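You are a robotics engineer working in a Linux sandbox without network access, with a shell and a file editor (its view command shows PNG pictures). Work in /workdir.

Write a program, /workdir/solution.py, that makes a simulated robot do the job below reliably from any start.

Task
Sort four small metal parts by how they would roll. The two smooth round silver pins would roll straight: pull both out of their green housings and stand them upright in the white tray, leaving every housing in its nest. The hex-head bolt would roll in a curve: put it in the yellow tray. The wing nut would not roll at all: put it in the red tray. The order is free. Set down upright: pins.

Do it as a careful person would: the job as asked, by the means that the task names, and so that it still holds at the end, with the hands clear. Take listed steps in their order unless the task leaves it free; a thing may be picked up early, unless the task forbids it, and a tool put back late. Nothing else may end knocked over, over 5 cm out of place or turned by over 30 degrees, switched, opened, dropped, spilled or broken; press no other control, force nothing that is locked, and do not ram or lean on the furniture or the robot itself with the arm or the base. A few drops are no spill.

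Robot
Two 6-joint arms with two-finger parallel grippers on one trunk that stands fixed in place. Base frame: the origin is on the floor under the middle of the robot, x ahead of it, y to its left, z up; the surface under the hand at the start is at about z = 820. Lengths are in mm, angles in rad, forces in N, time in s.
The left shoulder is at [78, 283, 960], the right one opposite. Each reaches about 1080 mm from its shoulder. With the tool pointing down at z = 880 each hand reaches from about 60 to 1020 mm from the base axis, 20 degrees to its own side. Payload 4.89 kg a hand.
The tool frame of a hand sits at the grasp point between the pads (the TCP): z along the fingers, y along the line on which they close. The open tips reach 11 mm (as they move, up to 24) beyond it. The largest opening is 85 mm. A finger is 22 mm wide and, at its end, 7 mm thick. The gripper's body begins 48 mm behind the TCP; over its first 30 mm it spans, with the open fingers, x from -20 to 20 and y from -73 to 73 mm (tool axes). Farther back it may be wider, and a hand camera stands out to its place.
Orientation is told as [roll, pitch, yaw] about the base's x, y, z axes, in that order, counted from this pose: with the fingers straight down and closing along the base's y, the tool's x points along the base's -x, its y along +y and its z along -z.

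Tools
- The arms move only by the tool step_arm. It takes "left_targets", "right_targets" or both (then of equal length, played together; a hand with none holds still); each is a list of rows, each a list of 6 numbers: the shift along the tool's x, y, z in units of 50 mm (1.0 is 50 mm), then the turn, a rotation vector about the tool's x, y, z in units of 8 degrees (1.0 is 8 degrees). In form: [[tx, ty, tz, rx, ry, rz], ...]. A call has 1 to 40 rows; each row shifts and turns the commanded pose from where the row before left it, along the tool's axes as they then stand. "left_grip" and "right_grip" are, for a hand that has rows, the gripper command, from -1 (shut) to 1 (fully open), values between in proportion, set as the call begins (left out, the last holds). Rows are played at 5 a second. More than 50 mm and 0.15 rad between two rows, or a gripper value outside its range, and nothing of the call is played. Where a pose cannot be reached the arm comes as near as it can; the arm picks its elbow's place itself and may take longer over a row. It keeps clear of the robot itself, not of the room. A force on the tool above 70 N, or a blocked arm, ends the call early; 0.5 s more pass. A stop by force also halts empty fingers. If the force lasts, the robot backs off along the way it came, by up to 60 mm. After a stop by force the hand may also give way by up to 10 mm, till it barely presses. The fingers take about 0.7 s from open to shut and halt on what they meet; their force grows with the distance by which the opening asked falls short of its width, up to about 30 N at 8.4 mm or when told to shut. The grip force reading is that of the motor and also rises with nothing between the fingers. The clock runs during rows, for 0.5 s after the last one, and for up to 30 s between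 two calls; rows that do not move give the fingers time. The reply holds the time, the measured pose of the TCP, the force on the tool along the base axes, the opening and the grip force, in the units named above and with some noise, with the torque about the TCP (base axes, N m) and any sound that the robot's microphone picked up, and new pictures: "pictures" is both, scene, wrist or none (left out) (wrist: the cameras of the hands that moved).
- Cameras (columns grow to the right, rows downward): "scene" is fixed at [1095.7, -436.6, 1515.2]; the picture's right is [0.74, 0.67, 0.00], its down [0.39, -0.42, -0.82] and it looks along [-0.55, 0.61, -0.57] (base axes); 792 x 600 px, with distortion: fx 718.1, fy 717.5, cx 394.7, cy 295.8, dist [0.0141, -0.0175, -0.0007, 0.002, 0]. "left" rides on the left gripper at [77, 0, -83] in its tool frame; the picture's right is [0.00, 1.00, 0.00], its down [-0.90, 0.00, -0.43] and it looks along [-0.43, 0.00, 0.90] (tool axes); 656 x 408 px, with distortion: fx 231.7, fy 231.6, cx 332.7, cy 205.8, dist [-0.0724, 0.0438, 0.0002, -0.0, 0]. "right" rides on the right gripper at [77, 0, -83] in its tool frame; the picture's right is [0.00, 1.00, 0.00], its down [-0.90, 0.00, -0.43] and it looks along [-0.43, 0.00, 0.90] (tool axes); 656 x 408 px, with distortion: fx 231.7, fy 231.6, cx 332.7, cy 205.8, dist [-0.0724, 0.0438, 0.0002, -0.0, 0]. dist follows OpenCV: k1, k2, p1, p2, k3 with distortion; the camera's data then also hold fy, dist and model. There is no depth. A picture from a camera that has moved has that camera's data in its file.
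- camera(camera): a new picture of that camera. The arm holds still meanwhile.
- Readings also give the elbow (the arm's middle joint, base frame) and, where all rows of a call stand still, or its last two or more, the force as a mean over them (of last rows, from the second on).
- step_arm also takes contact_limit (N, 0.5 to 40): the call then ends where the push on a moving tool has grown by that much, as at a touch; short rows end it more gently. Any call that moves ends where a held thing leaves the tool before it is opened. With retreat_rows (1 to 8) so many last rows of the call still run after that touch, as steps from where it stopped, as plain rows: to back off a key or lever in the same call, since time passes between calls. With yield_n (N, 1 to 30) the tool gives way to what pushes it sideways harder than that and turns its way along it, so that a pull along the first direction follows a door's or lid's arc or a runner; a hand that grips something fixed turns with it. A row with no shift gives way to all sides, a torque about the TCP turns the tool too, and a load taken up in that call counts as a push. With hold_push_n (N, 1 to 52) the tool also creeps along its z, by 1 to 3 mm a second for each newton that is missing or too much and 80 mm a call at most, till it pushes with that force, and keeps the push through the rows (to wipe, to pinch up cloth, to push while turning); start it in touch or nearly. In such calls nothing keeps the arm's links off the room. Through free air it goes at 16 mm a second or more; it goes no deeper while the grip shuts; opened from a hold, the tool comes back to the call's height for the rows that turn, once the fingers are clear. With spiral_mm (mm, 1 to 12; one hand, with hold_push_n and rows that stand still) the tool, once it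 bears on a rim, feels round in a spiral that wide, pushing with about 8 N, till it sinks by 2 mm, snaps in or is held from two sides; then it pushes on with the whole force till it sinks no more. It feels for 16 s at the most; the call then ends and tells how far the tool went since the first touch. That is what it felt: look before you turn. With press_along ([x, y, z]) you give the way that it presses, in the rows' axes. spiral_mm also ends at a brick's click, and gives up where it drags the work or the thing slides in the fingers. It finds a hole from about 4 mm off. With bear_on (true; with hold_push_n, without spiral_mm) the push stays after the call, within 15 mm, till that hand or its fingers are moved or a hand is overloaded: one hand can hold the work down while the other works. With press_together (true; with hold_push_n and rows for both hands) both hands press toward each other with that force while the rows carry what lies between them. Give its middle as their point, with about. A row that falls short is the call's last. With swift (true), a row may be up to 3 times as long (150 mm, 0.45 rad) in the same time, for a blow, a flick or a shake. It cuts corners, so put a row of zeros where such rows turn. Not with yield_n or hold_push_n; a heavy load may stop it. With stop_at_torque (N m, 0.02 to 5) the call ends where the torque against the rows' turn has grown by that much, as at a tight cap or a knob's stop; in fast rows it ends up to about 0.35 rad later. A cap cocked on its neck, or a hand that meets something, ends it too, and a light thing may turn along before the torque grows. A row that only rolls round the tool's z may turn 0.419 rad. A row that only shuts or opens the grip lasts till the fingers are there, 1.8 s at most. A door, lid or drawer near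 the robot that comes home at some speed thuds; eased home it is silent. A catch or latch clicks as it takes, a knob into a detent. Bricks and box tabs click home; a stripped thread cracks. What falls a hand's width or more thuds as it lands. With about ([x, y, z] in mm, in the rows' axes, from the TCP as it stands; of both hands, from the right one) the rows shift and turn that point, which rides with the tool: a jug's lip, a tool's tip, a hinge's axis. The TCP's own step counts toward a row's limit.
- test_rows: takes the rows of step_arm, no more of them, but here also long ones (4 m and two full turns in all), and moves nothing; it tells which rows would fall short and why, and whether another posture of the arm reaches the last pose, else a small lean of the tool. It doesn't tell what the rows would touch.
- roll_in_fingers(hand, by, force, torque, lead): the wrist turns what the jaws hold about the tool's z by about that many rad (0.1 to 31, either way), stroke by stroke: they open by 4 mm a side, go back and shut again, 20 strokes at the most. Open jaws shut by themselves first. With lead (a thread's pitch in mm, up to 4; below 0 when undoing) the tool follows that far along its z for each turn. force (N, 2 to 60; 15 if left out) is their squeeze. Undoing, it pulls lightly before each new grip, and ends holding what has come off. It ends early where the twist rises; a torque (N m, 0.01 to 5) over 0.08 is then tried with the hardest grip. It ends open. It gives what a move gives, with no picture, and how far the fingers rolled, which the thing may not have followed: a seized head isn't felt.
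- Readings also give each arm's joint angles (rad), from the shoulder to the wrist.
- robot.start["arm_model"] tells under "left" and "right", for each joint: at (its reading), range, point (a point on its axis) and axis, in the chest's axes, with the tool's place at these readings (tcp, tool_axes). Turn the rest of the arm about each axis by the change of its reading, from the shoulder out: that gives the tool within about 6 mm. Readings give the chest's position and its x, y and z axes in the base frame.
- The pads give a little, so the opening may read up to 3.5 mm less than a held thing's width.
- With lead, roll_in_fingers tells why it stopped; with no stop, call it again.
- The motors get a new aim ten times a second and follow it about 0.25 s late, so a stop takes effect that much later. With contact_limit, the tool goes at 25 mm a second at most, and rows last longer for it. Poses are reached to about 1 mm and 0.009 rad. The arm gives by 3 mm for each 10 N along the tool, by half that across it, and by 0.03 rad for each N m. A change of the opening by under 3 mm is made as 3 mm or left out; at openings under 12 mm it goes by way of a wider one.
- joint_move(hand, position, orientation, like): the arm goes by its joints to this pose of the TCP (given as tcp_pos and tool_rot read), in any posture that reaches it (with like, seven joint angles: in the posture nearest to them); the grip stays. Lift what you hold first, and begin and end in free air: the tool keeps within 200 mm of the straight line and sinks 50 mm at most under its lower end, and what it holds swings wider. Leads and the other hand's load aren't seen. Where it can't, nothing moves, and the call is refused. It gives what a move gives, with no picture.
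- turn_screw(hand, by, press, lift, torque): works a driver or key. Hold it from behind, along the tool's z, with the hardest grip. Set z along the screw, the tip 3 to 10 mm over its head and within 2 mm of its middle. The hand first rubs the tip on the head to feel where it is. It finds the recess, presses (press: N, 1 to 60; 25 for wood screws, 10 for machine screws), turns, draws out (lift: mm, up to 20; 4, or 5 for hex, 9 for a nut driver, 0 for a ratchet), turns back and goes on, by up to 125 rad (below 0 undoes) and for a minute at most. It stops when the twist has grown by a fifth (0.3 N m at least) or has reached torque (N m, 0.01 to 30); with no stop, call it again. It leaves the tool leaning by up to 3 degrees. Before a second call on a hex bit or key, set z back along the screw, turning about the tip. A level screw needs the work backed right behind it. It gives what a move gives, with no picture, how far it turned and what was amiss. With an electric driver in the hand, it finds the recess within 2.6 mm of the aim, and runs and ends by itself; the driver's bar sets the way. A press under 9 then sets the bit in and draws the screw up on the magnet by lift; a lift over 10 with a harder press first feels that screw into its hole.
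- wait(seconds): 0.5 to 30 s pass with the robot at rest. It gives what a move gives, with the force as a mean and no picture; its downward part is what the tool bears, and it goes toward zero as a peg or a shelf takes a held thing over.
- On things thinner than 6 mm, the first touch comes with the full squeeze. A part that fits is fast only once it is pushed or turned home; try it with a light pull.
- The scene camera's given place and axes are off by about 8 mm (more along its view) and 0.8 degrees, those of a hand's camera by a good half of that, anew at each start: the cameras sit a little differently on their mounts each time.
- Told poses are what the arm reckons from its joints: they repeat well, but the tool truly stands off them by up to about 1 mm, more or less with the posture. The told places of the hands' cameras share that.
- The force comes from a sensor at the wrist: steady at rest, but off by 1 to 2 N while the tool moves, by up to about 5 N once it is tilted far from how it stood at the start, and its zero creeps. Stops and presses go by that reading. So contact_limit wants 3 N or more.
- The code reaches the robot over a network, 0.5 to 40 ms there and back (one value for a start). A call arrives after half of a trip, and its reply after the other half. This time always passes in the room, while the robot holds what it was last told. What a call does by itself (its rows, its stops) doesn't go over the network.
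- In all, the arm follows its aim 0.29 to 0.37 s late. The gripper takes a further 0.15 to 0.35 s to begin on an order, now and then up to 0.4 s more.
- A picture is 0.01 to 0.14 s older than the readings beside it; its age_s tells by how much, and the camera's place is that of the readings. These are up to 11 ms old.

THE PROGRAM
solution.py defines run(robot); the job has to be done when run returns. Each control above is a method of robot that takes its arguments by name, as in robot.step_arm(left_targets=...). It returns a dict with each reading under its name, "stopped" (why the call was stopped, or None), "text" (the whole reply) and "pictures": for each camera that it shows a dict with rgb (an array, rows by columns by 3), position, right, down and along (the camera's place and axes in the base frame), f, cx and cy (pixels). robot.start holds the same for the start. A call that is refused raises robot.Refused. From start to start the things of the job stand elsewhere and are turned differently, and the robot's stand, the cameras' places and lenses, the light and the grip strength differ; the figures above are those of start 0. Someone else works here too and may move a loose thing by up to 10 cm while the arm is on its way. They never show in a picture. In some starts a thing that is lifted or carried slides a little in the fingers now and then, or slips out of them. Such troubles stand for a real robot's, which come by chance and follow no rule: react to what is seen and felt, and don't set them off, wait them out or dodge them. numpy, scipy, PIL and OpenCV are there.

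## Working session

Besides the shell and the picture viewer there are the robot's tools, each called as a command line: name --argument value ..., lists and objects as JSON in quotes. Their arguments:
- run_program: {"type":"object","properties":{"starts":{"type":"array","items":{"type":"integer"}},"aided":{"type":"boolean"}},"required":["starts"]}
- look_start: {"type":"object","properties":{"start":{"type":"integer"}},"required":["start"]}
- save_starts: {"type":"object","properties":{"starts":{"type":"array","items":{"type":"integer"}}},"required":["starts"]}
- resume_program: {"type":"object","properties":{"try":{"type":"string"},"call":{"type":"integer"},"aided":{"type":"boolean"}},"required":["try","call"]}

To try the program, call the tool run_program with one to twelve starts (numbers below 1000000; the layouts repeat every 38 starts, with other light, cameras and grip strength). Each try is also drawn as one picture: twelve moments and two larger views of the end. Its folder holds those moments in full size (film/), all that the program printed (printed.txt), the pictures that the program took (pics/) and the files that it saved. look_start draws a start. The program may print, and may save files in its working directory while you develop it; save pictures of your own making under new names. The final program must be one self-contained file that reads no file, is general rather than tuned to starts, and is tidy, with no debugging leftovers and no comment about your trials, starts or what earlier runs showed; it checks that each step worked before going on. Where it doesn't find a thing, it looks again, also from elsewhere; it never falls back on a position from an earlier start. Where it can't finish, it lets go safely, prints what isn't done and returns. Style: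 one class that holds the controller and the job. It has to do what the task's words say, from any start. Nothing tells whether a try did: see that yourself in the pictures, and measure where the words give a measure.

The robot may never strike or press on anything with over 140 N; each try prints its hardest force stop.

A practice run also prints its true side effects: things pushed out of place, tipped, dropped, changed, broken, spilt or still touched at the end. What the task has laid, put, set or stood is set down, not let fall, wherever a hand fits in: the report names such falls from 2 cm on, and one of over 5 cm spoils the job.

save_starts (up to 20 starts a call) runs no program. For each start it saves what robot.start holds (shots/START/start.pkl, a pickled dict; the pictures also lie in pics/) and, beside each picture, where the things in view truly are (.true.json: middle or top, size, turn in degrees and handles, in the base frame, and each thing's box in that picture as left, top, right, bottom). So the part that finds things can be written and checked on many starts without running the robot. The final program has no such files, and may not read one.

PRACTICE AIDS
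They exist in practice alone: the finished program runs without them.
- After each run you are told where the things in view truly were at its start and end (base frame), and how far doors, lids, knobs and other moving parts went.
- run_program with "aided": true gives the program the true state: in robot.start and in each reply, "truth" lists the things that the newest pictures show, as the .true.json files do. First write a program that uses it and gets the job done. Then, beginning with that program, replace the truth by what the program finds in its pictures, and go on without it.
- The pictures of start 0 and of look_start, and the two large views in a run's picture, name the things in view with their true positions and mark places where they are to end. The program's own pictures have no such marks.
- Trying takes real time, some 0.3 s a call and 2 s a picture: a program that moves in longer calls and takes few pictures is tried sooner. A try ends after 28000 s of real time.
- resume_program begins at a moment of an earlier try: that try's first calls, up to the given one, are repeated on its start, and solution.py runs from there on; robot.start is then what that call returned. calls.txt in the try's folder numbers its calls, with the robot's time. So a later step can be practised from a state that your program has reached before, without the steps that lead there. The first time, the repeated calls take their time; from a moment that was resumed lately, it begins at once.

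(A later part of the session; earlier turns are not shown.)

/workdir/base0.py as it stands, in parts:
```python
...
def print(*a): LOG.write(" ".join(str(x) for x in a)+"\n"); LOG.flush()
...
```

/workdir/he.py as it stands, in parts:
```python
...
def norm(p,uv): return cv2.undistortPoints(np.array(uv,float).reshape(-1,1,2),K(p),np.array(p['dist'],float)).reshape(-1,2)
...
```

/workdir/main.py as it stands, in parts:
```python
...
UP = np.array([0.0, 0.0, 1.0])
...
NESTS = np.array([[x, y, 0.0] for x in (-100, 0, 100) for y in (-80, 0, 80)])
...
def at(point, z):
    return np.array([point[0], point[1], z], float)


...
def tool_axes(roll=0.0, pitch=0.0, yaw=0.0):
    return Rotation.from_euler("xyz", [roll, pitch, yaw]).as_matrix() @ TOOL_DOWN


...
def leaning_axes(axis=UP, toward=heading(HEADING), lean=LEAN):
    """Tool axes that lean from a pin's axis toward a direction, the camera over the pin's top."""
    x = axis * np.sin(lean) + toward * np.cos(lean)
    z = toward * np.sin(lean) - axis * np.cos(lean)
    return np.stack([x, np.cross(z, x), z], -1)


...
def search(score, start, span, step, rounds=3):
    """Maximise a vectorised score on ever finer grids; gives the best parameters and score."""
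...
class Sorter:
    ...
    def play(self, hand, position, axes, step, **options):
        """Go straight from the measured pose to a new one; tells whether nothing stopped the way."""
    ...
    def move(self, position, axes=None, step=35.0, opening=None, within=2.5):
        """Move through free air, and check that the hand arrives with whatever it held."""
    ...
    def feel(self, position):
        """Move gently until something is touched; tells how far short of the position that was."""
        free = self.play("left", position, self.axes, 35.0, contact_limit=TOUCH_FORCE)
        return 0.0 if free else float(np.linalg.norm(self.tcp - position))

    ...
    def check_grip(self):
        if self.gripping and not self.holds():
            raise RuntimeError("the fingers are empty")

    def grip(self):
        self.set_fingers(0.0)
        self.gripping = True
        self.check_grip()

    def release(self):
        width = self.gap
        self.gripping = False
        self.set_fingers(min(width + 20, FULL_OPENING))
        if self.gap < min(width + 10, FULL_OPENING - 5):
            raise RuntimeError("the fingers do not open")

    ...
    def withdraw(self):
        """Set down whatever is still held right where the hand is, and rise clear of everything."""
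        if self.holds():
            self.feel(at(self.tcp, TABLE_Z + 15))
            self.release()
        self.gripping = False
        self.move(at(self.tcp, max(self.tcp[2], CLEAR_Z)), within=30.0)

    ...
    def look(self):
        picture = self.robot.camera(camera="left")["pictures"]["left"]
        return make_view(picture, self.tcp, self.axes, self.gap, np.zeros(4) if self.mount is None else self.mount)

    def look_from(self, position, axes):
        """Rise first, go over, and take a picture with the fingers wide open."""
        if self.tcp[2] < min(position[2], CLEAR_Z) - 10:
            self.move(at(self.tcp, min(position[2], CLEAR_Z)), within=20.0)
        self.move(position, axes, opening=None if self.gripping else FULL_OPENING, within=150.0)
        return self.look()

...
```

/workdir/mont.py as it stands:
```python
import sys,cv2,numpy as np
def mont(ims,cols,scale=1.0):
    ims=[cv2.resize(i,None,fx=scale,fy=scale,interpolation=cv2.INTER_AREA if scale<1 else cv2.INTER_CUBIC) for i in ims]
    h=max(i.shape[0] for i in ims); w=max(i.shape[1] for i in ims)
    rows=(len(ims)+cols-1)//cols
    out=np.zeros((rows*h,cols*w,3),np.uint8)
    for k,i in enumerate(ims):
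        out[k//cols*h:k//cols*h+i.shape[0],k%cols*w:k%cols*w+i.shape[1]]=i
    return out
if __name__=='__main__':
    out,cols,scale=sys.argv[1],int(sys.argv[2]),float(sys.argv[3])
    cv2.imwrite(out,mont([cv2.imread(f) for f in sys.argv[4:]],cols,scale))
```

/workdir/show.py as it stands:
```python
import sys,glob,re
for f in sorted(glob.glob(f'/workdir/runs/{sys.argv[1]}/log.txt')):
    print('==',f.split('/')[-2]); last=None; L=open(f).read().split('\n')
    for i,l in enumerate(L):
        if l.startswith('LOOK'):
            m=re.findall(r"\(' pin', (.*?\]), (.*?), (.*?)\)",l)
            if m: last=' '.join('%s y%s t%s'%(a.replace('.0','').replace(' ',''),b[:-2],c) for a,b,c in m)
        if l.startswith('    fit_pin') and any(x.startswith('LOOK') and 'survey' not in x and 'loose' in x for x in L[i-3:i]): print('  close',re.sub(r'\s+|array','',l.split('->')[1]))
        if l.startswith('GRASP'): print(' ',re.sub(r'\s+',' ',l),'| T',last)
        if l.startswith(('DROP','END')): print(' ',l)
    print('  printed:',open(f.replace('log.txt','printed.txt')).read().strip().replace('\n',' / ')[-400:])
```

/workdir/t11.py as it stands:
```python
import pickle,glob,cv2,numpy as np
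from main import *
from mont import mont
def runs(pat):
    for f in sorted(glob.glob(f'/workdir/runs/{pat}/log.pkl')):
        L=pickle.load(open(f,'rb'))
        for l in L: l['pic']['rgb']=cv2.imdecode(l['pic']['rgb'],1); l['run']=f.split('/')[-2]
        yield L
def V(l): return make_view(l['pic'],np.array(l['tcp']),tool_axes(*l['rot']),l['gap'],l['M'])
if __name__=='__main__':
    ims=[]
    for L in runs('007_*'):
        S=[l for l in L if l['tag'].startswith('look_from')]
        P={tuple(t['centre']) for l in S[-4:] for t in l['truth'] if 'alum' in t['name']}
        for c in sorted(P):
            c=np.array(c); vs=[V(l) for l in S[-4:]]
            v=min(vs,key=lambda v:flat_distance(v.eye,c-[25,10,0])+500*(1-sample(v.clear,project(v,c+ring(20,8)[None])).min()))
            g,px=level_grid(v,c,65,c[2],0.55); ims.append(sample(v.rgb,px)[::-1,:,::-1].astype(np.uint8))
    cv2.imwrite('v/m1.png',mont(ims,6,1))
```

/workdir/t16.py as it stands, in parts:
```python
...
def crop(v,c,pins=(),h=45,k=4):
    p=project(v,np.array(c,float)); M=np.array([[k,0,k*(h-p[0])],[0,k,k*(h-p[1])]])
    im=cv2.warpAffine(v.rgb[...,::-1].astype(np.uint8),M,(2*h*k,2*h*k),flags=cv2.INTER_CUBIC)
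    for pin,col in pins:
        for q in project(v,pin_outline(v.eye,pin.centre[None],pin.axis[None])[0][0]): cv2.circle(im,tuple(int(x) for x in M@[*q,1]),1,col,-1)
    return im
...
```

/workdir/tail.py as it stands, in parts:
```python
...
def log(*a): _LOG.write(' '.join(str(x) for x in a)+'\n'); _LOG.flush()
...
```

run_program --starts '[46,53,41,44]' --aided true

```text
start 46: the program ran to its end; ended at 267 s after 125 calls; force stops 0; side effects: short pin tipped; green housing was pushed out of place; short pin was dropped, not set down; picture: runs/010_start46/film.png
truly, at the start (base frame, mm): short aluminium pin middle [871.0, 129.0, 911.0], turned -90.0 degrees; pass tray top [590.0, 5.0, 822.0], turned -90.0 degrees; short aluminium pin middle [972.0, 129.0, 911.0], turned -90.0 degrees; bolt middle [405.0, 173.0, 829.0], turned 9.0 degrees; hold tray middle [590.0, 145.0, 837.0], turned -90.0 degrees; wing nut middle [404.0, -52.0, 830.0], turned 130.0 degrees; reject tray middle [617.0, -136.0, 837.0], turned -89.0 degrees; recipe dial middle [555.0, 317.0, 880.0], turned to -45.0 degrees (shut -45.0, open 45.0); inspect button middle [555.0, 262.0, 880.0], slid to -0.0 (shut 0.0, open 4.0); beacon switch middle [555.0, 372.0, 880.0], turned to 90.0 degrees (shut 0.0, open 90.0); camera switch middle [555.0, 425.0, 880.0], turned to 90.0 degrees (shut 0.0, open 90.0); pin block middle [585.0, -275.0, 832.0], turned 0.0 degrees; pass tray middle [590.0, 5.0, 837.0], turned -90.0 degrees; laptop power plug middle [540.0, -397.0, 865.0], turned 90.0 degrees; bearing housing middle [772.0, -136.0, 898.0], turned -91.0 degrees; bearing housing middle [772.0, -218.0, 898.0], turned -90.0 degrees
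truly, at the end (base frame, mm): short aluminium pin middle [630.0, 4.0, 848.0], turned 177.0 degrees; pass tray top [592.0, 4.0, 822.0], turned -91.0 degrees; short aluminium pin middle [655.0, 16.0, 837.0], turned -131.0 degrees; bolt middle [405.0, 173.0, 829.0], turned 9.0 degrees; hold tray middle [590.0, 146.0, 837.0], turned -90.0 degrees; wing nut middle [404.0, -52.0, 830.0], turned 130.0 degrees; reject tray middle [617.0, -136.0, 837.0], turned -89.0 degrees; pass tray middle [592.0, 4.0, 837.0], turned -91.0 degrees; bearing housing middle [772.0, -31.0, 897.0], turned -90.0 degrees; bearing housing middle [772.0, 49.0, 897.0], turned -90.0 degrees; bearing housing middle [772.0, 129.0, 897.0], turned -91.0 degrees; bearing housing middle [772.0, -136.0, 898.0], turned -91.0 degrees; inspect button middle [555.0, 262.0, 880.0], slid to -0.0 (shut 0.0, open 4.0); bearing housing middle [871.0, -31.0, 897.0], turned -90.0 degrees; bearing housing middle [870.0, 47.0, 897.0], turned -91.0 degrees; bearing housing middle [772.0, -218.0, 898.0], turned -90.0 degrees
truly, parts that move: recipe dial turns from -45 (shut) to 45 (open) degrees: -45 at the start, -45 to -45 on the way, -45 at the end; inspect button slides from 0 (shut) to 4 (open) mm: -0 at the start, -0 to -0 on the way, -0 at the end; beacon switch turns from 0 (shut) to 90 (open) degrees: 90 at the start, 90 to 90 on the way, 90 at the end; camera switch turns from 0 (shut) to 90 (open) degrees: 90 at the start, 90 to 90 on the way, 90 at the end
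pins: forced
pins: forced
the fingers cannot get at a pin

start 53: the program ran to its end; ended at 462 s after 213 calls; force stops 0; side effects: short pin tipped; picture: runs/010_start53/film.png
truly, at the start (base frame, mm): short aluminium pin middle [871.0, 79.0, 911.0], turned -90.0 degrees; pass tray top [590.0, -45.0, 822.0], turned -90.0 degrees; short aluminium pin middle [972.0, 79.0, 911.0], turned -90.0 degrees; bolt middle [328.0, 44.0, 829.0], turned 32.0 degrees; hold tray middle [590.0, 95.0, 837.0], turned -90.0 degrees; wing nut middle [450.0, -138.0, 830.0], turned -179.0 degrees; reject tray middle [590.0, -185.0, 837.0], turned -90.0 degrees; inspect button middle [555.0, 212.0, 880.0], slid to -0.0 (shut 0.0, open 4.0); recipe dial middle [555.0, 267.0, 880.0], turned to -45.0 degrees (shut -45.0, open 45.0); beacon switch middle [555.0, 322.0, 880.0], turned to 90.0 degrees (shut 0.0, open 90.0); camera switch middle [555.0, 375.0, 880.0], turned to 90.0 degrees (shut 0.0, open 90.0); bearing housing middle [772.0, 79.0, 897.0], turned -91.0 degrees; pass tray middle [590.0, -45.0, 837.0], turned -90.0 degrees; bearing housing middle [772.0, -1.0, 897.0], turned -90.0 degrees; bearing housing middle [871.0, 79.0, 897.0], turned -90.0 degrees; bearing housing middle [772.0, -81.0, 897.0], turned -90.0 degrees
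truly, at the end (base frame, mm): short aluminium pin middle [560.0, -45.0, 848.0], turned -105.0 degrees; pass tray top [593.0, -45.0, 822.0], turned -91.0 degrees; short aluminium pin middle [633.0, -45.0, 848.0], turned 83.0 degrees; bolt middle [328.0, 44.0, 829.0], turned 32.0 degrees; hold tray middle [590.0, 95.0, 837.0], turned -90.0 degrees; wing nut middle [450.0, -138.0, 830.0], turned -179.0 degrees; reject tray middle [590.0, -185.0, 837.0], turned -90.0 degrees; pass tray middle [593.0, -45.0, 837.0], turned -91.0 degrees; bearing housing middle [772.0, -81.0, 897.0], turned -90.0 degrees; bearing housing middle [771.0, -2.0, 897.0], turned -91.0 degrees; bearing housing middle [772.0, 79.0, 897.0], turned -91.0 degrees; bearing housing middle [772.0, -186.0, 898.0], turned -91.0 degrees; inspect button middle [555.0, 212.0, 880.0], slid to -0.0 (shut 0.0, open 4.0); pin block middle [585.0, -325.0, 832.0], turned 0.0 degrees; bearing housing middle [772.0, -268.0, 898.0], turned -90.0 degrees; recipe dial middle [555.0, 267.0, 880.0], turned to -45.0 degrees (shut -45.0, open 45.0)
truly, parts that move: inspect button slides from 0 (shut) to 4 (open) mm: -0 at the start, -0 to -0 on the way, -0 at the end; recipe dial turns from -45 (shut) to 45 (open) degrees: -45 at the start, -45 to -45 on the way, -45 at the end; beacon switch turns from 0 (shut) to 90 (open) degrees: 90 at the start, 90 to 90 on the way, 90 at the end; camera switch turns from 0 (shut) to 90 (open) degrees: 90 at the start, 90 to 90 on the way, 90 at the end
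pins: forced
pins: forced

start 41: the program ran to its end; ended at 321 s after 139 calls; force stops 0; side effects: short pin tipped; short pin tipped; short pin was dropped, not set down; picture: runs/010_start41/film.png
truly, at the start (base frame, mm): short aluminium pin middle [871.0, 179.0, 911.0], turned -90.0 degrees; pass tray top [590.0, 55.0, 822.0], turned -90.0 degrees; short aluminium pin middle [972.0, 179.0, 911.0], turned -90.0 degrees; bolt middle [411.0, 221.0, 829.0], turned 112.0 degrees; hold tray middle [590.0, 195.0, 837.0], turned -90.0 degrees; wing nut middle [348.0, -23.0, 830.0], turned 110.0 degrees; reject tray middle [590.0, -85.0, 837.0], turned -90.0 degrees; recipe dial middle [555.0, 367.0, 880.0], turned to -45.0 degrees (shut -45.0, open 45.0); beacon switch middle [555.0, 422.0, 880.0], turned to 90.0 degrees (shut 0.0, open 90.0); inspect button middle [555.0, 312.0, 880.0], slid to -0.0 (shut 0.0, open 4.0); camera switch middle [555.0, 475.0, 880.0], turned to 90.0 degrees (shut 0.0, open 90.0); bearing housing middle [772.0, 179.0, 897.0], turned -91.0 degrees; bearing housing middle [906.0, 424.0, 891.0], turned -85.0 degrees; pin block middle [585.0, -225.0, 832.0], turned 0.0 degrees; bearing housing middle [772.0, 99.0, 897.0], turned -90.0 degrees; laptop power plug middle [540.0, -347.0, 865.0], turned 90.0 degrees
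truly, at the end (base frame, mm): short aluminium pin middle [514.0, 223.0, 836.0], turned -178.0 degrees; pass tray top [590.0, 55.0, 822.0], turned -90.0 degrees; short aluminium pin middle [624.0, 53.0, 848.0], turned 126.0 degrees; bolt middle [411.0, 221.0, 829.0], turned 112.0 degrees; hold tray middle [589.0, 199.0, 837.0], turned -91.0 degrees; wing nut middle [348.0, -23.0, 830.0], turned 110.0 degrees; reject tray middle [590.0, -85.0, 837.0], turned -90.0 degrees; pass tray middle [590.0, 55.0, 837.0], turned -90.0 degrees; bearing housing middle [772.0, 19.0, 897.0], turned -90.0 degrees; bearing housing middle [772.0, 98.0, 897.0], turned -90.0 degrees; bearing housing middle [772.0, 179.0, 897.0], turned -91.0 degrees; bearing housing middle [772.0, -86.0, 898.0], turned -91.0 degrees; inspect button middle [555.0, 312.0, 880.0], slid to -0.0 (shut 0.0, open 4.0); bearing housing middle [871.0, 19.0, 897.0], turned -90.0 degrees; bearing housing middle [871.0, 99.0, 897.0], turned -90.0 degrees; bearing housing middle [772.0, -168.0, 898.0], turned -90.0 degrees
truly, parts that move: recipe dial turns from -45 (shut) to 45 (open) degrees: -45 at the start, -45 to -45 on the way, -45 at the end; beacon switch turns from 0 (shut) to 90 (open) degrees: 90 at the start, 90 to 90 on the way, 90 at the end; inspect button slides from 0 (shut) to 4 (open) mm: -0 at the start, -0 to -0 on the way, -0 at the end; camera switch turns from 0 (shut) to 90 (open) degrees: 90 at the start, 90 to 90 on the way, 90 at the end
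pins: forced
pins: the fingers are empty
the fingers cannot get at a pin

start 44: the program ran to its end; ended at 356 s after 162 calls; force stops 0; side effects: none; picture: runs/010_start44/film.png
truly, at the start (base frame, mm): short aluminium pin middle [871.0, 129.0, 911.0], turned -90.0 degrees; pass tray top [590.0, 5.0, 822.0], turned -90.0 degrees; short aluminium pin middle [972.0, 129.0, 911.0], turned -90.0 degrees; bolt middle [370.0, 57.0, 829.0], turned 88.0 degrees; hold tray middle [608.0, 167.0, 839.0], turned -90.0 degrees; wing nut middle [430.0, -103.0, 830.0], turned 19.0 degrees; reject tray middle [590.0, -135.0, 837.0], turned -90.0 degrees; inspect button middle [555.0, 262.0, 880.0], slid to -0.0 (shut 0.0, open 4.0); recipe dial middle [555.0, 317.0, 880.0], turned to -45.0 degrees (shut -45.0, open 45.0); pin block middle [585.0, -275.0, 832.0], turned 0.0 degrees; laptop power plug middle [540.0, -397.0, 865.0], turned 90.0 degrees; beacon switch middle [555.0, 372.0, 880.0], turned to 90.0 degrees (shut 0.0, open 90.0); bearing housing middle [772.0, -218.0, 898.0], turned -90.0 degrees; bearing housing middle [772.0, -136.0, 898.0], turned -91.0 degrees; bearing housing middle [772.0, -298.0, 898.0], turned -90.0 degrees; camera switch middle [555.0, 425.0, 880.0], turned to 90.0 degrees (shut 0.0, open 90.0)
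truly, at the end (base frame, mm): short aluminium pin middle [555.0, 3.0, 848.0], turned 39.0 degrees; pass tray top [590.0, 5.0, 822.0], turned -90.0 degrees; short aluminium pin middle [625.0, 3.0, 848.0], turned 66.0 degrees; bolt middle [370.0, 57.0, 829.0], turned 88.0 degrees; hold tray middle [608.0, 167.0, 839.0], turned -90.0 degrees; wing nut middle [430.0, -103.0, 830.0], turned 19.0 degrees; reject tray middle [590.0, -135.0, 837.0], turned -90.0 degrees; pass tray middle [590.0, 5.0, 837.0], turned -90.0 degrees; bearing housing middle [772.0, -31.0, 897.0], turned -90.0 degrees; bearing housing middle [772.0, 47.0, 897.0], turned -92.0 degrees; bearing housing middle [772.0, 130.0, 897.0], turned -91.0 degrees; bearing housing middle [772.0, -136.0, 898.0], turned -91.0 degrees; inspect button middle [555.0, 262.0, 880.0], slid to -0.0 (shut 0.0, open 4.0); pin block middle [585.0, -275.0, 832.0], turned 0.0 degrees; bearing housing middle [772.0, -218.0, 898.0], turned -90.0 degrees; recipe dial middle [555.0, 317.0, 880.0], turned to -45.0 degrees (shut -45.0, open 45.0)
truly, parts that move: inspect button slides from 0 (shut) to 4 (open) mm: -0 at the start, -0 to -0 on the way, -0 at the end; recipe dial turns from -45 (shut) to 45 (open) degrees: -45 at the start, -45 to -45 on the way, -45 at the end; beacon switch turns from 0 (shut) to 90 (open) degrees: 90 at the start, 90 to 90 on the way, 90 at the end; camera switch turns from 0 (shut) to 90 (open) degrees: 90 at the start, 90 to 90 on the way, 90 at the end
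pins: forced
pins: forced
```

```bash
cd /workdir && python show.py '010_*'
```

```text
== 010_start41
  GRASP [870. 181.8 911. ] [ 0. 0. 100.] lean 40 rot [ 0. 40. -155.] off [-9. -0. 26.3] open 49.0 cost 0.0 | T [871,179,911] y-90 t0 [972,179,911] y-90 t0
  DROP 0.35
  close ',([514.1,227.5,837.7]),([-1.,100.,9.]),1.48)
  GRASP [969.7 181. 911. ] [ 0. 0. 100.] lean 40 rot [ 0. 40. -155.] off [-9. -0. 26.3] open 49.0 cost 0.0 | T [514,223,836] y-178 t90 [972,179,911] y-90 t0
  close ',([513.6,227.5,839.5]),([-1.,100.,10.]),1.49)
  close ',([927.6,168.8,902.5]),([94.,35.,4.]),1.11)
  GRASP [927.6 168.8 902.5] [94. 35. 4.] lean 65 rot [ 0. -27. 20.] off [-12.7 -0. 24.4] open 39.0 cost 0.0 | T [514,223,836] y-178 t90 [928,166,904] y-70 t88
  close ',([514.1,227.5,838.5]),([-1.,100.,9.]),1.48)
  END [array([624. ,  55.1, 848. ])]
  printed: pins: forced / pins: the fingers are empty / the fingers cannot get at a pin
== 010_start44
  GRASP [871.7 129.5 911. ] [ 0. 0. 100.] lean 40 rot [ 0. 40. -155.] off [-9. -0. 26.3] open 49.0 cost 0.0 | T [871,129,911] y-90 t0 [972,129,911] y-90 t0
  DROP 0.1
  close ',([804.8,93.7,903.5]),([-87.,-49.,5.]),1.22)
  GRASP [973. 129.2 911. ] [ 0. 0. 100.] lean 40 rot [ 0. 40. -155.] off [-9. -0. 26.3] open 49.0 cost 0.0 | T [804,93,903] y-65 t89 [972,129,911] y-90 t0
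  DROP 0.38
  close ',([830.3,66.,915.]),([0.,0.,100.]),1.55)
  close ',([830.1,66.2,915.]),([0.,0.,100.]),1.5)
  GRASP [830.1 66.2 915. ] [ 0. 0. 100.] lean 40 rot [ 0. 40. -155.] off [-9. -0. 26.3] open 49.0 cost 0.0 | T [804,94,903] y-63 t89 [830,66,914] y65 t0
  close ',([805.1,94.,903.]),([-82.,-57.,2.]),1.26)
  GRASP [805.1 94. 903. ] [-82. -57. 2.] lean 65 rot [ -0. -24. 35.] off [-12.7 -0. 24.4] open 33.0 cost 0.0 | T [804,94,903] y-63 t89 [625,3,848] y66 t0
  END [array([625.7,   3.9, 848. ]), array([555.8,   4.5, 848. ])]
  printed: pins: forced / pins: forced
== 010_start46
  GRASP [871.3 127.7 911. ] [ 0. 0. 100.] lean 40 rot [ 0. 40. -155.] off [-9. -0. 26.3] open 49.0 cost 0.0 | T [871,129,911] y-90 t0 [972,129,911] y-90 t0
  DROP 0.69
  close ',([554.9,137.4,835.7]),([86.,-50.,7.]),1.39)
  GRASP [554.9 137.4 835.7] [ 86. -50. 7.] lean 65 rot [ -0. -21. 150.] off [-6.3 -0. 21.5] open 39.0 cost 0.17 | T [554,138,837] y61 t90 [972,129,911] y-90 t0
  GRASP [971.3 127.4 911. ] [ 0. 0. 100.] lean 40 rot [ 0. 40. -155.] off [-9. -0. 26.3] open 49.0 cost 0.0 | T [631,7,848] y178 t0 [972,129,911] y-90 t0
  DROP 0.64
  close ',([653.6,12.7,839.2]),([76.,-65.,7.]),1.38)
  END [array([630.5,   3.6, 848. ])]
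  printed: pins: forced / pins: forced / the fingers cannot get at a pin
== 010_start53
  GRASP [869.4 78. 911. ] [ 0. 0. 100.] lean 40 rot [ 0. 40. -155.] off [-9. -0. 26.3] open 49.0 cost 0.0 | T [871,79,911] y-90 t0 [972,79,911] y-90 t0
  DROP 0.68
  close ',([666.9,-12.8,847.]),([0.,0.,100.]),1.6)
  GRASP [968.7 78.5 911. ] [ 0. 0. 100.] lean 40 rot [ 0. 40. -155.] off [-9. -0. 26.3] open 49.0 cost 0.0 | T [668,-13,848] y-103 t0 [972,79,911] y-90 t0
  DROP 0.5
  close ',([820.7,20.2,901.2]),([-42.,-91.,2.]),1.4)
  close ',([666.9,-13.3,847.]),([0.,0.,100.]),1.66)
  GRASP [820.7 20.2 901.2] [-42. -91. 2.] lean 90 rot [-0. 1. 65.] off [-0. -0. 18.5] open 39.0 cost 1.0 | T [668,-13,848] y-103 t0 [821,20,903] y-26 t90
  close ',([666.9,-13.5,847.]),([0.,0.,100.]),1.79)
  close ',([628.9,-50.3,837.7]),([100.,-0.,5.]),1.15)
  GRASP [628.9 -50.3 837.7] [100. -0. 5.] lean 65 rot [ -0. -28. -0.] off [-12.7 0. 24.4] open 49.0 cost 0.0 | T [668,-13,848] y-103 t0 [630,-46,836] y-90 t90
  close ',([666.9,-13.,847.]),([0.,0.,100.]),1.67)
  GRASP [666.9 -13. 847. ] [ 0. 0. 100.] lean 20 rot [ 0. 20. -155.] off [-4.8 0. 28.8] open 33.0 cost 0.7 | T [668,-14,848] y-103 t0 [632,-45,848] y83 t180
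  END [array([632.2, -44.6, 848. ]), array([559.8, -44.3, 848. ])]
  printed: pins: forced / pins: forced
```

```bash
cd /workdir && cat > t21.py <<'E'
from t16 import *
ims=[]
for L in runs('010_start46'):
    prev={}
    for i,l in enumerate(L):
        H=[t for t in l['truth'] or [] if 'housing' in t['name'] and t['centre'][1]>-60 and t['centre'][1]<300]
        odd=[(t['centre'],t['yaw'],t['tilt']) for t in H if abs(t['yaw']+90)>4 or t['centre'][2]!=897 or min(np.linalg.norm(np.array(t['centre'][:2])-[872,49]-n[:2]) for n in NESTS)>4]
        if odd and odd!=prev: print(i,l['tag'],odd); prev=odd; k=i
    ims.append(V([l for l in L if 'survey' in l['tag'] and l['tcp'][0]>690][-1]).rgb[...,::-1].astype(np.uint8))
for L in runs('010_start53'):
    for l in L[-2:]:
        v=V(l); ims.append(crop(v,np.array([597,-45,872.]),[],68,3))
cv2.imwrite('v/m1.png',mont(ims,3,1))
E
python t21.py; grep -v "^    \|^LOOK" runs/010_start46/log.txt | grep -B12 -A6 "DROP 0.64" | cut -c1-170
```

```text
26 survey/look_down/look_from [([917.0, 101.0, 900.0], -91.0, 0)]
t172 move [ 801.9  -61.1 1030. ] [   0.   40. -155.] err [-1.  -0.3 -0.1] F [1.4, -0.5, -0.9] gap 84.7 0.0 
t174 move [590.5   4.6 980. ] [  -0.   40. -155.] err [ 0.8 -0.2 -0.6] F [1.4, 0.0, -1.2] gap 84.7 0.0 
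GRASP [971.3 127.4 911. ] [  0.   0. 100.] lean 40 rot [   0.   40. -155.] off [-9.  -0.  26.3] open 49.0 cost 0.0
t176 move [591.3   4.4 979.4] [   0.   40. -155.] err [ 0.2 -0.1  0.4] F [1.1, -0.2, -0.9] gap 48.6 0.1 
t179 move [962.2 123.2 992. ] [   0.   40. -155.] err [-0.7  2.7 -1.1] F [1.4, -0.2, -1.4] gap 48.6 0.0 
t180 move [962.2 123.2 992. ] [   0.   40. -155.] err [-0.6 -0.4 -0.1] F [1.8, 0.3, -1.0] gap 48.6 0.0 
t181 move [962.2 123.2 992. ] [   0.   40. -155.] err [ 0.7 -0.4  0.3] F [1.3, 0.0, -1.1] gap 48.6 0.0 
t182 move [962.9 125.2 962. ] [   0.   40. -155.] err [-0.2 -0.3 -0.1] F [1.3, -0.2, -0.8] gap 48.6 0.1 
t184 feel [962.9 125.2 937. ] [  -0.   40. -155.] err [ 0.3  0.3 -0.2] F [1.1, 0.1, -1.0] gap 48.6 0.1 
t187 move [963.2 125.5 968.7] [  -0.   40. -155.] err [ 0.2  0.  -0.5] F [1.3, 0.3, -2.2] gap 24.7 34.8 
t190 move [739.   45.8 968.2] [  -0.   40. -155.] err [-0.4  0.2  0.2] F [1.7, 0.7, -2.2] gap 24.7 34.8 
t191 put_pin [672.6  22.6 968.4] [  -2.   40. -155.] err [ 0.1  0.  -0.5] F [1.7, 0.1, -1.4] gap 31.5 0.0 
DROP 0.64
t192 move [672.7  22.6 980. ] [  -2.   40. -155.] err [-0.2 -0.1  0.4] F [1.7, 0.3, -1.6] gap 31.5 0.1 
t194 move [ 701.9   78.9 1030. ] [   0.   40. -155.] err [-0.1 -0.4  0.1] F [1.5, -0.1, -1.4] gap 85.1 0.0 
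t196 move [ 801.9  -61.1 1030. ] [   0.   40. -155.] err [-1.4 -0.1  0.4] F [1.8, -0.1, -1.1] gap 85.1 0.1 
t202 move [ 560.   30. 1120.] [0. 0. 0.] err [ 1.1 -0.4  0.2] F [0.3, 0.1, -0.5] gap 85.1 0.1 
t212 move [621.2   1.6 950. ] [   0.   40. -155.] err [-0.3  1.2  0.1] F [2.2, 0.0, -1.0] gap 85.1 0.0 
t214 move [620.9   2.8 980. ] [  -0.   40. -155.] err [-0.2 -0.2 -0.3] F [1.7, 0.0, -2.0] gap 85.1 0.1 
```

View /workdir/v/m1.png

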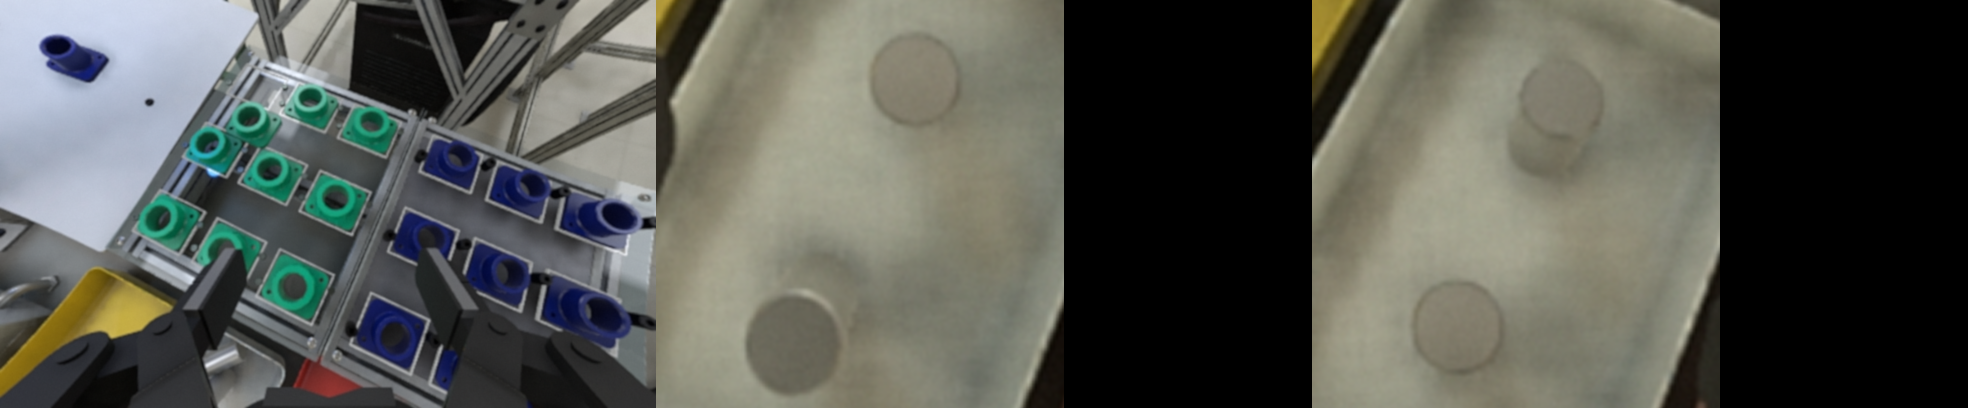

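```bash
cd /workdir && python - <<'E'
import glob,re
for f in sorted(glob.glob('runs/0[01][06789]_*/log.txt')):
    L=[l for l in open(f).read().split('\n') if l.startswith('t')]; o=[]
    F=lambda l:eval(re.search(r'F (\[.*?\])',l).group(1))
    for i,l in enumerate(L[:-2]):
        if ' feel ' in l and re.search(r'93[67]\.? ?\d?\]',l.split('err')[0]) and '-155' in l:
            e=re.search(r'err (\[.*?\])',l).group(1)
            o.append('%s%s dF %.1f %.1f%s'%(l.split('[')[1][:3],'' if 'stopped' not in l else 'S',F(L[i+1])[2]-F(l)[2],F(L[i+2])[2]-F(l)[2],'*' if 'left the' in L[i+1] else '+' if 'left the' in L[i+2] else ''))
    print(f[5:16],' | '.join(o))
E
ls runs/010_start46/film; grep -n "" runs/010_start46/calls.txt | sed -n '68,84p' | cut -c1-200
```

```text
006_start1/ 862 dF -1.2 -0.9 | 963 dF -0.9 -0.8
006_start15 862 dF -1.4 -1.3 | 963 dF -1.2 -0.6
006_start18 912 dF -1.1 -0.7 | 101 dF -1.4 -0.5
006_start30 863 dF -1.1 -1.5 | 964 dF -1.9 -1.5
007_start40 963 dF -1.0 -0.4
007_start41 861 dF -0.9 -0.1+ | 962 dF -1.0 -1.2
007_start42 862 dF -0.4 -1.1 | 963 dF -1.5 -1.2
007_start44 863 dF -1.1 -0.9 | 963 dF -1.2 -0.4
007_start46 862 dF -1.4 -1.5 | 963 dF -0.2 -0.4
007_start51 862 dF -0.6 -0.8 | 963 dF 0.0 -0.3*
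007_start53 861 dF -1.1 -1.1 | 962 dF -1.9 -0.6
007_start56 913 dF -0.9 -0.5* | 101 dF -2.0 -1.7
008_start40 
009_start40 862 dF -1.7 -0.6 | 963 dF -1.1 -1.1
009_start42 862 dF -1.2 -0.2+ | 963 dF -0.6 -1.0
009_start46 862 dF -1.0 -0.4 | 963 dF -1.2 -0.2
009_start53 861 dF -0.8 -1.1 | 962 dF -0.9 -0.3
010_start41 861 dF -1.6 -1.1 | 962 dF -1.0 -0.5+
010_start44 862 dF -0.9 -0.8 | 963 dF -0.8 -0.5
010_start46 862 dF -1.0 -0.8 | 962 dF -1.2 -1.2
010_start53 861 dF -1.4 -0.9 | 962 dF -2.1 -1.4
00_0s.png
01_19s.png
02_33s.png
03_50s.png
04_72s.png
05_114s.png
06_133s.png
07_149s.png
08_168s.png
09_202s.png
10_225s.png
11_267s.png
68:68 148.1 s step_arm
69:69 149.1 s step_arm
70:70 149.1 s camera
71:71 158.0 s step_arm
72:72 159.9 s step_arm
73:73 161.0 s step_arm
74:74 162.5 s step_arm
75:75 163.8 s step_arm
76:76 165.2 s step_arm
77:77 166.1 s step_arm
78:78 167.6 s step_arm
79:79 167.6 s camera
80:80 168.6 s step_arm
81:81 170.1 s step_arm
82:82 170.2 s camera
83:83 171.9 s step_arm
84:84 171.9 s camera
```

```bash
cd /workdir && sed -n '85,95p' runs/010_start46/calls.txt; cat > job_r.py <<'E'
def JOB(d):
    d.mount=np.zeros(4)
    def H():
        v=d.look(); log('H',d.tcp,d.gap,[(t['name'][-4:],t['centre'],t['yaw'],t['tilt']) for t in d.truth if 'centre' in t and t['centre'][0]>900 and 90<t['centre'][1]<160]); 
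        r=d.robot.wait(seconds=1.0); log('F',r['left_wrist_force'],r['left_ft_torque'])
    H()
    d.grip(); H()
    for k in range(4):
        d.move(d.tcp+8*UP,step=10.); H()
    H()
E
cat main.py tail.py job_r.py > solution.py
```

```text
85 174.2 s step_arm
86 174.3 s test_rows
87 175.9 s step_arm
88 179.0 s step_arm
89 179.9 s step_arm
90 180.8 s step_arm
91 180.8 s camera
92 181.8 s step_arm
93 183.5 s step_arm
94 185.7 s step_arm
95 187.2 s step_arm
```

```bash
cd /workdir && cat > job_r.py <<'E'
def JOB(d):
    d.mount=np.zeros(4)
    def H():
        v=d.look(); log('H',d.tcp,d.gap,[(t['name'][-4:],t['centre'],t['yaw'],t['tilt']) for t in d.truth if 'centre' in t and t['centre'][0]>900 and 90<t['centre'][1]<160]); 
        r=d.robot.wait(seconds=1.0); log('F',r['left_wrist_force'],r['left_ft_torque'])
    H(); d.robot.camera(camera='scene'); H(); d.robot.wait(seconds=3.0); H()
E
cat main.py tail.py job_r.py > solution.py
```

```text
(no output)
```

resume_program --try "010_start46" --call 95 --aided true

```text
start 46: the program ran to its end; ended at 196 s after 8 calls; force stops 0; side effects: short pin is still touched; picture: runs/011_start46/film.png
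truly, at the start (base frame, mm): short aluminium pin middle [871.0, 129.0, 911.0], turned -90.0 degrees; pass tray top [590.0, 5.0, 822.0], turned -90.0 degrees; short aluminium pin middle [972.0, 129.0, 911.0], turned -90.0 degrees; bolt middle [405.0, 173.0, 829.0], turned 9.0 degrees; hold tray middle [590.0, 145.0, 837.0], turned -90.0 degrees; wing nut middle [404.0, -52.0, 830.0], turned 130.0 degrees; reject tray middle [617.0, -136.0, 837.0], turned -89.0 degrees; recipe dial middle [555.0, 317.0, 880.0], turned to -45.0 degrees (shut -45.0, open 45.0); inspect button middle [555.0, 262.0, 880.0], slid to -0.0 (shut 0.0, open 4.0); beacon switch middle [555.0, 372.0, 880.0], turned to 90.0 degrees (shut 0.0, open 90.0); camera switch middle [555.0, 425.0, 880.0], turned to 90.0 degrees (shut 0.0, open 90.0); pin block middle [585.0, -275.0, 832.0], turned 0.0 degrees; pass tray middle [590.0, 5.0, 837.0], turned -90.0 degrees; laptop power plug middle [540.0, -397.0, 865.0], turned 90.0 degrees; bearing housing middle [772.0, -136.0, 898.0], turned -91.0 degrees; bearing housing middle [772.0, -218.0, 898.0], turned -90.0 degrees
truly, at the end (base frame, mm): short aluminium pin middle [631.0, 7.0, 848.0], turned 178.0 degrees; pass tray top [590.0, 4.0, 822.0], turned -90.0 degrees; short aluminium pin middle [972.0, 130.0, 927.0], turned -91.0 degrees; bolt middle [405.0, 173.0, 829.0], turned 9.0 degrees; hold tray middle [590.0, 146.0, 837.0], turned -90.0 degrees; wing nut middle [404.0, -52.0, 830.0], turned 130.0 degrees; reject tray middle [617.0, -136.0, 837.0], turned -89.0 degrees; bearing housing middle [972.0, 129.0, 897.0], turned -89.0 degrees; bearing housing middle [972.0, 49.0, 897.0], turned -90.0 degrees; bearing housing middle [871.0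, 129.0, 897.0], turned -90.0 degrees; bearing housing middle [871.0, 49.0, 897.0], turned -90.0 degrees; bearing housing middle [972.0, -31.0, 897.0], turned -90.0 degrees; bearing housing middle [871.0, -31.0, 897.0], turned -90.0 degrees; bearing housing middle [772.0, 129.0, 897.0], turned -91.0 degrees; bearing housing middle [772.0, 49.0, 897.0], turned -90.0 degrees; bearing housing middle [772.0, -31.0, 897.0], turned -90.0 degrees
truly, parts that move: recipe dial turns from -45 (shut) to 45 (open) degrees: -45 at the start, -45 to -45 on the way, -45 at the end; inspect button slides from 0 (shut) to 4 (open) mm: -0 at the start, -0 to -0 on the way, -0 at the end; beacon switch turns from 0 (shut) to 90 (open) degrees: 90 at the start, 90 to 90 on the way, 90 at the end; camera switch turns from 0 (shut) to 90 (open) degrees: 90 at the start, 90 to 90 on the way, 90 at the end
```

```bash
cd /workdir && d=$(ls -d runs/011*); grep "^H\|^F" $d/log.txt; ls $d/pics | tail -5; python - <<'E'
import glob,cv2
from mont import mont
P=sorted(glob.glob('/workdir/runs/011*/pics/*.png')); a=cv2.imread([p for p in P if 'left' in p][-3]); b=cv2.imread([p for p in P if 'scene' in p][-1])
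cv2.imwrite('/workdir/v/m1.png',mont([a[100:340,210:450],b[330:570,552:792]],2,2.2))
E
```

```text
H [963.5 125.5 968.2] 24.7 [(' pin', [972.0, 130.0, 926.0], -91.0, 0), ('sing', [972.0, 129.0, 897.0], -89.0, 0)]
F [1.5, 0.1, -2.1] [0.07, 0.02, 0.11]
H [963.5 125.5 968.2] 24.7 [(' pin', [972.0, 130.0, 927.0], -91.0, 0), ('sing', [972.0, 129.0, 897.0], -89.0, 0)]
F [1.5, 0.2, -2.1] [0.05, 0.01, 0.1]
H [963.5 125.5 968.2] 24.7 [(' pin', [972.0, 130.0, 927.0], -91.0, 0), ('sing', [972.0, 129.0, 897.0], -89.0, 0)]
F [1.5, 0.4, -2.2] [0.04, 0.01, 0.09]
118_scene.png
119_left.json
119_left.png
122_left.json
122_left.png
```

View /workdir/v/m1.png

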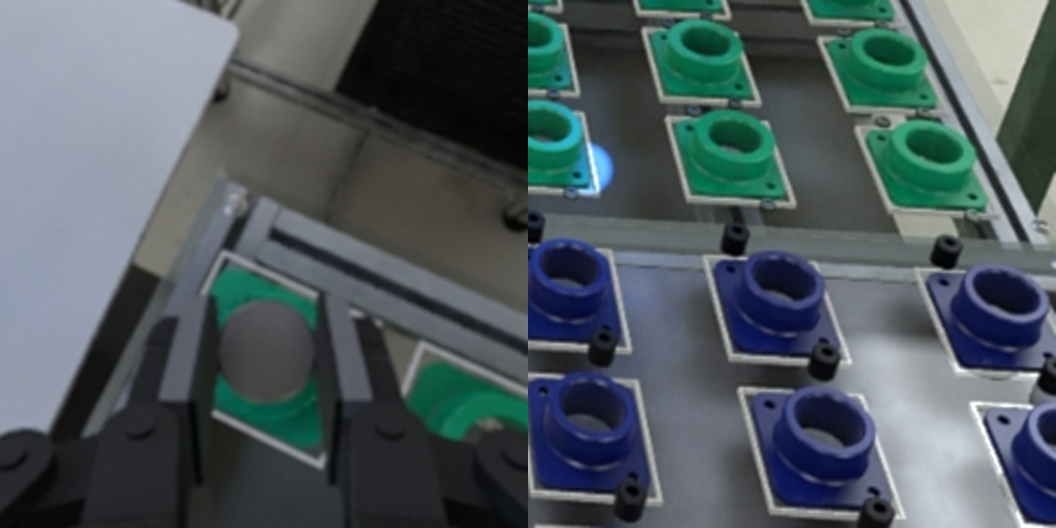

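```bash
cd /workdir && python - <<'E'
import glob,re
for f in sorted(glob.glob('runs/0[01][06789]_*/log.txt')):
    L=[l for l in open(f).read().split('\n') if l.startswith('t')]; o=[]
    num=lambda s:[float(x) for x in s.replace(',',' ').split()]
    for i,l in enumerate(L):
        B=re.findall(r'\[(.*?)\]',l); p,e=num(B[0]),num(B[2])
        if ' feel ' in l and 'stopped' in l and float(l.split('gap')[1].split()[1])>20: o.append('%.0f'%e[2])
        if 'left the' in l:
            B0=re.findall(r'\[(.*?)\]',L[i-1]); print('   slip',f[5:16],'from',num(B0[0]),'to',p,'at',[round(a+b) for a,b in zip(p,e)],re.search('row \d+',l).group(0))
    print(f[5:16],o)
E
grep -il "left the tool" runs/00[345]*/log.txt runs/00[345]*/printed.txt 2>/dev/null | head -20
```

```text
   slip 006_start1/ from [316.1, 163.2, 888.0] to [589.0, 43.3, 888.0] at [465, 98, 888] row 7
006_start1/ ['12', '12', '12', '12']
006_start15 ['11', '11', '12', '12']
006_start18 ['12', '12', '14', '17']
006_start30 ['11', '12', '12', '12']
007_start40 []
   slip 007_start41 from [861.4, 177.5, 968.7] to [772.2, 132.4, 968.1] at [772, 131, 969] row 4
007_start41 []
007_start42 []
007_start44 []
007_start46 []
   slip 007_start51 from [963.3, 225.0, 937.0] to [963.4, 224.6, 968.7] at [964, 225, 968] row 4
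007_start51 []
007_start53 []
   slip 007_start56 from [913.1, 176.2, 937.0] to [912.7, 176.0, 969.2] at [913, 176, 970] row 4
007_start56 []
008_start40 ['35', '28', '0']
009_start40 ['12', '16', '12']
   slip 009_start42 from [862.7, 125.8, 968.8] to [703.1, 46.2, 969.0] at [772, 81, 969] row 5
   slip 009_start42 from [794.1, 75.9, 950.6] to [536.8, -4.5, 950.6] at [688, 42, 951] row 5
009_start42 ['12', '12']
009_start46 ['10', '12']
009_start53 ['10']
   slip 010_start41 from [962.3, 177.0, 968.9] to [722.1, 90.3, 968.4] at [836, 131, 968] row 6
010_start41 ['10']
010_start44 ['13', '12']
010_start46 ['17']
010_start53 ['11', '15', '11']
runs/005_start11/log.txt
runs/005_start14/log.txt
runs/005_start21/log.txt
runs/005_start5/log.txt
runs/005_start7/log.txt
runs/004_start4/printed.txt<stdin>:9: SyntaxWarning: invalid escape sequence '\d'
```

```bash
cd /workdir && cat > job_lane.py <<'E'
def JOB(d):
    d.mount=np.zeros(4); A=leaning_axes(); off=14*UP-15.6*A[:,2]
    d.play('right',np.array([350.,-450,1200]),tool_axes(),35.)
    d.look_from(np.array([560.,100,1050]),A); d.look_from(np.array([780.,60,1030]),A)
    P=lambda:[t for t in d.truth if 'alum' in t['name']]
    h=min(P(),key=lambda t:t['centre'][0])['centre']; rack=np.array([h[0],h[1]-80,0.])
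    for n in range(22):
        d.look_from(at(rack,1000)+[-40,0,0],A)
        up=[t for t in P() if t['tilt']<8 and t['centre'][2]>900]
        log('X state',[(list(np.array(t['centre'])-rack),t['yaw'],t['tilt']) for t in P()])
        if not up: break
        c=np.array(min(up,key=lambda t:t['centre'][0])['centre']); housed=c[2]<912
        lane=rack[0]+(50 if c[0]-rack[0]>25 else -50); y=rack[1]+(-80 if c[1]>rack[1] else 80)
        try:
            d.move(c+off+50*UP,A,opening=44.); d.feel(c+off); d.grip(); t0=d.reading['time_s']
            way=[(at(c,955 if housed else 943),10.)]+[(np.array([lane,c[1],955]),10.)]*int(housed)+[(np.array([lane,y,943]),10. if n%2 else 20.)]
            for p,s in way: d.move(p+off,A,s)
            d.move(at(d.tcp,915+off[2]+26)); short=d.feel(at(d.tcp,914+off[2]-12)); d.check_grip(); d.release(); log('X ok slide',round(short-12))
        except RuntimeError as e:
            log('X slip',e,'from',c-rack,'to',p-rack,'step',s,'stop',d.tcp-off-rack,'t',round(d.reading['time_s']-t0,1))
        d.withdraw()
E
cat main.py tail.py job_lane.py > solution.py
```

```text
(no output)
```

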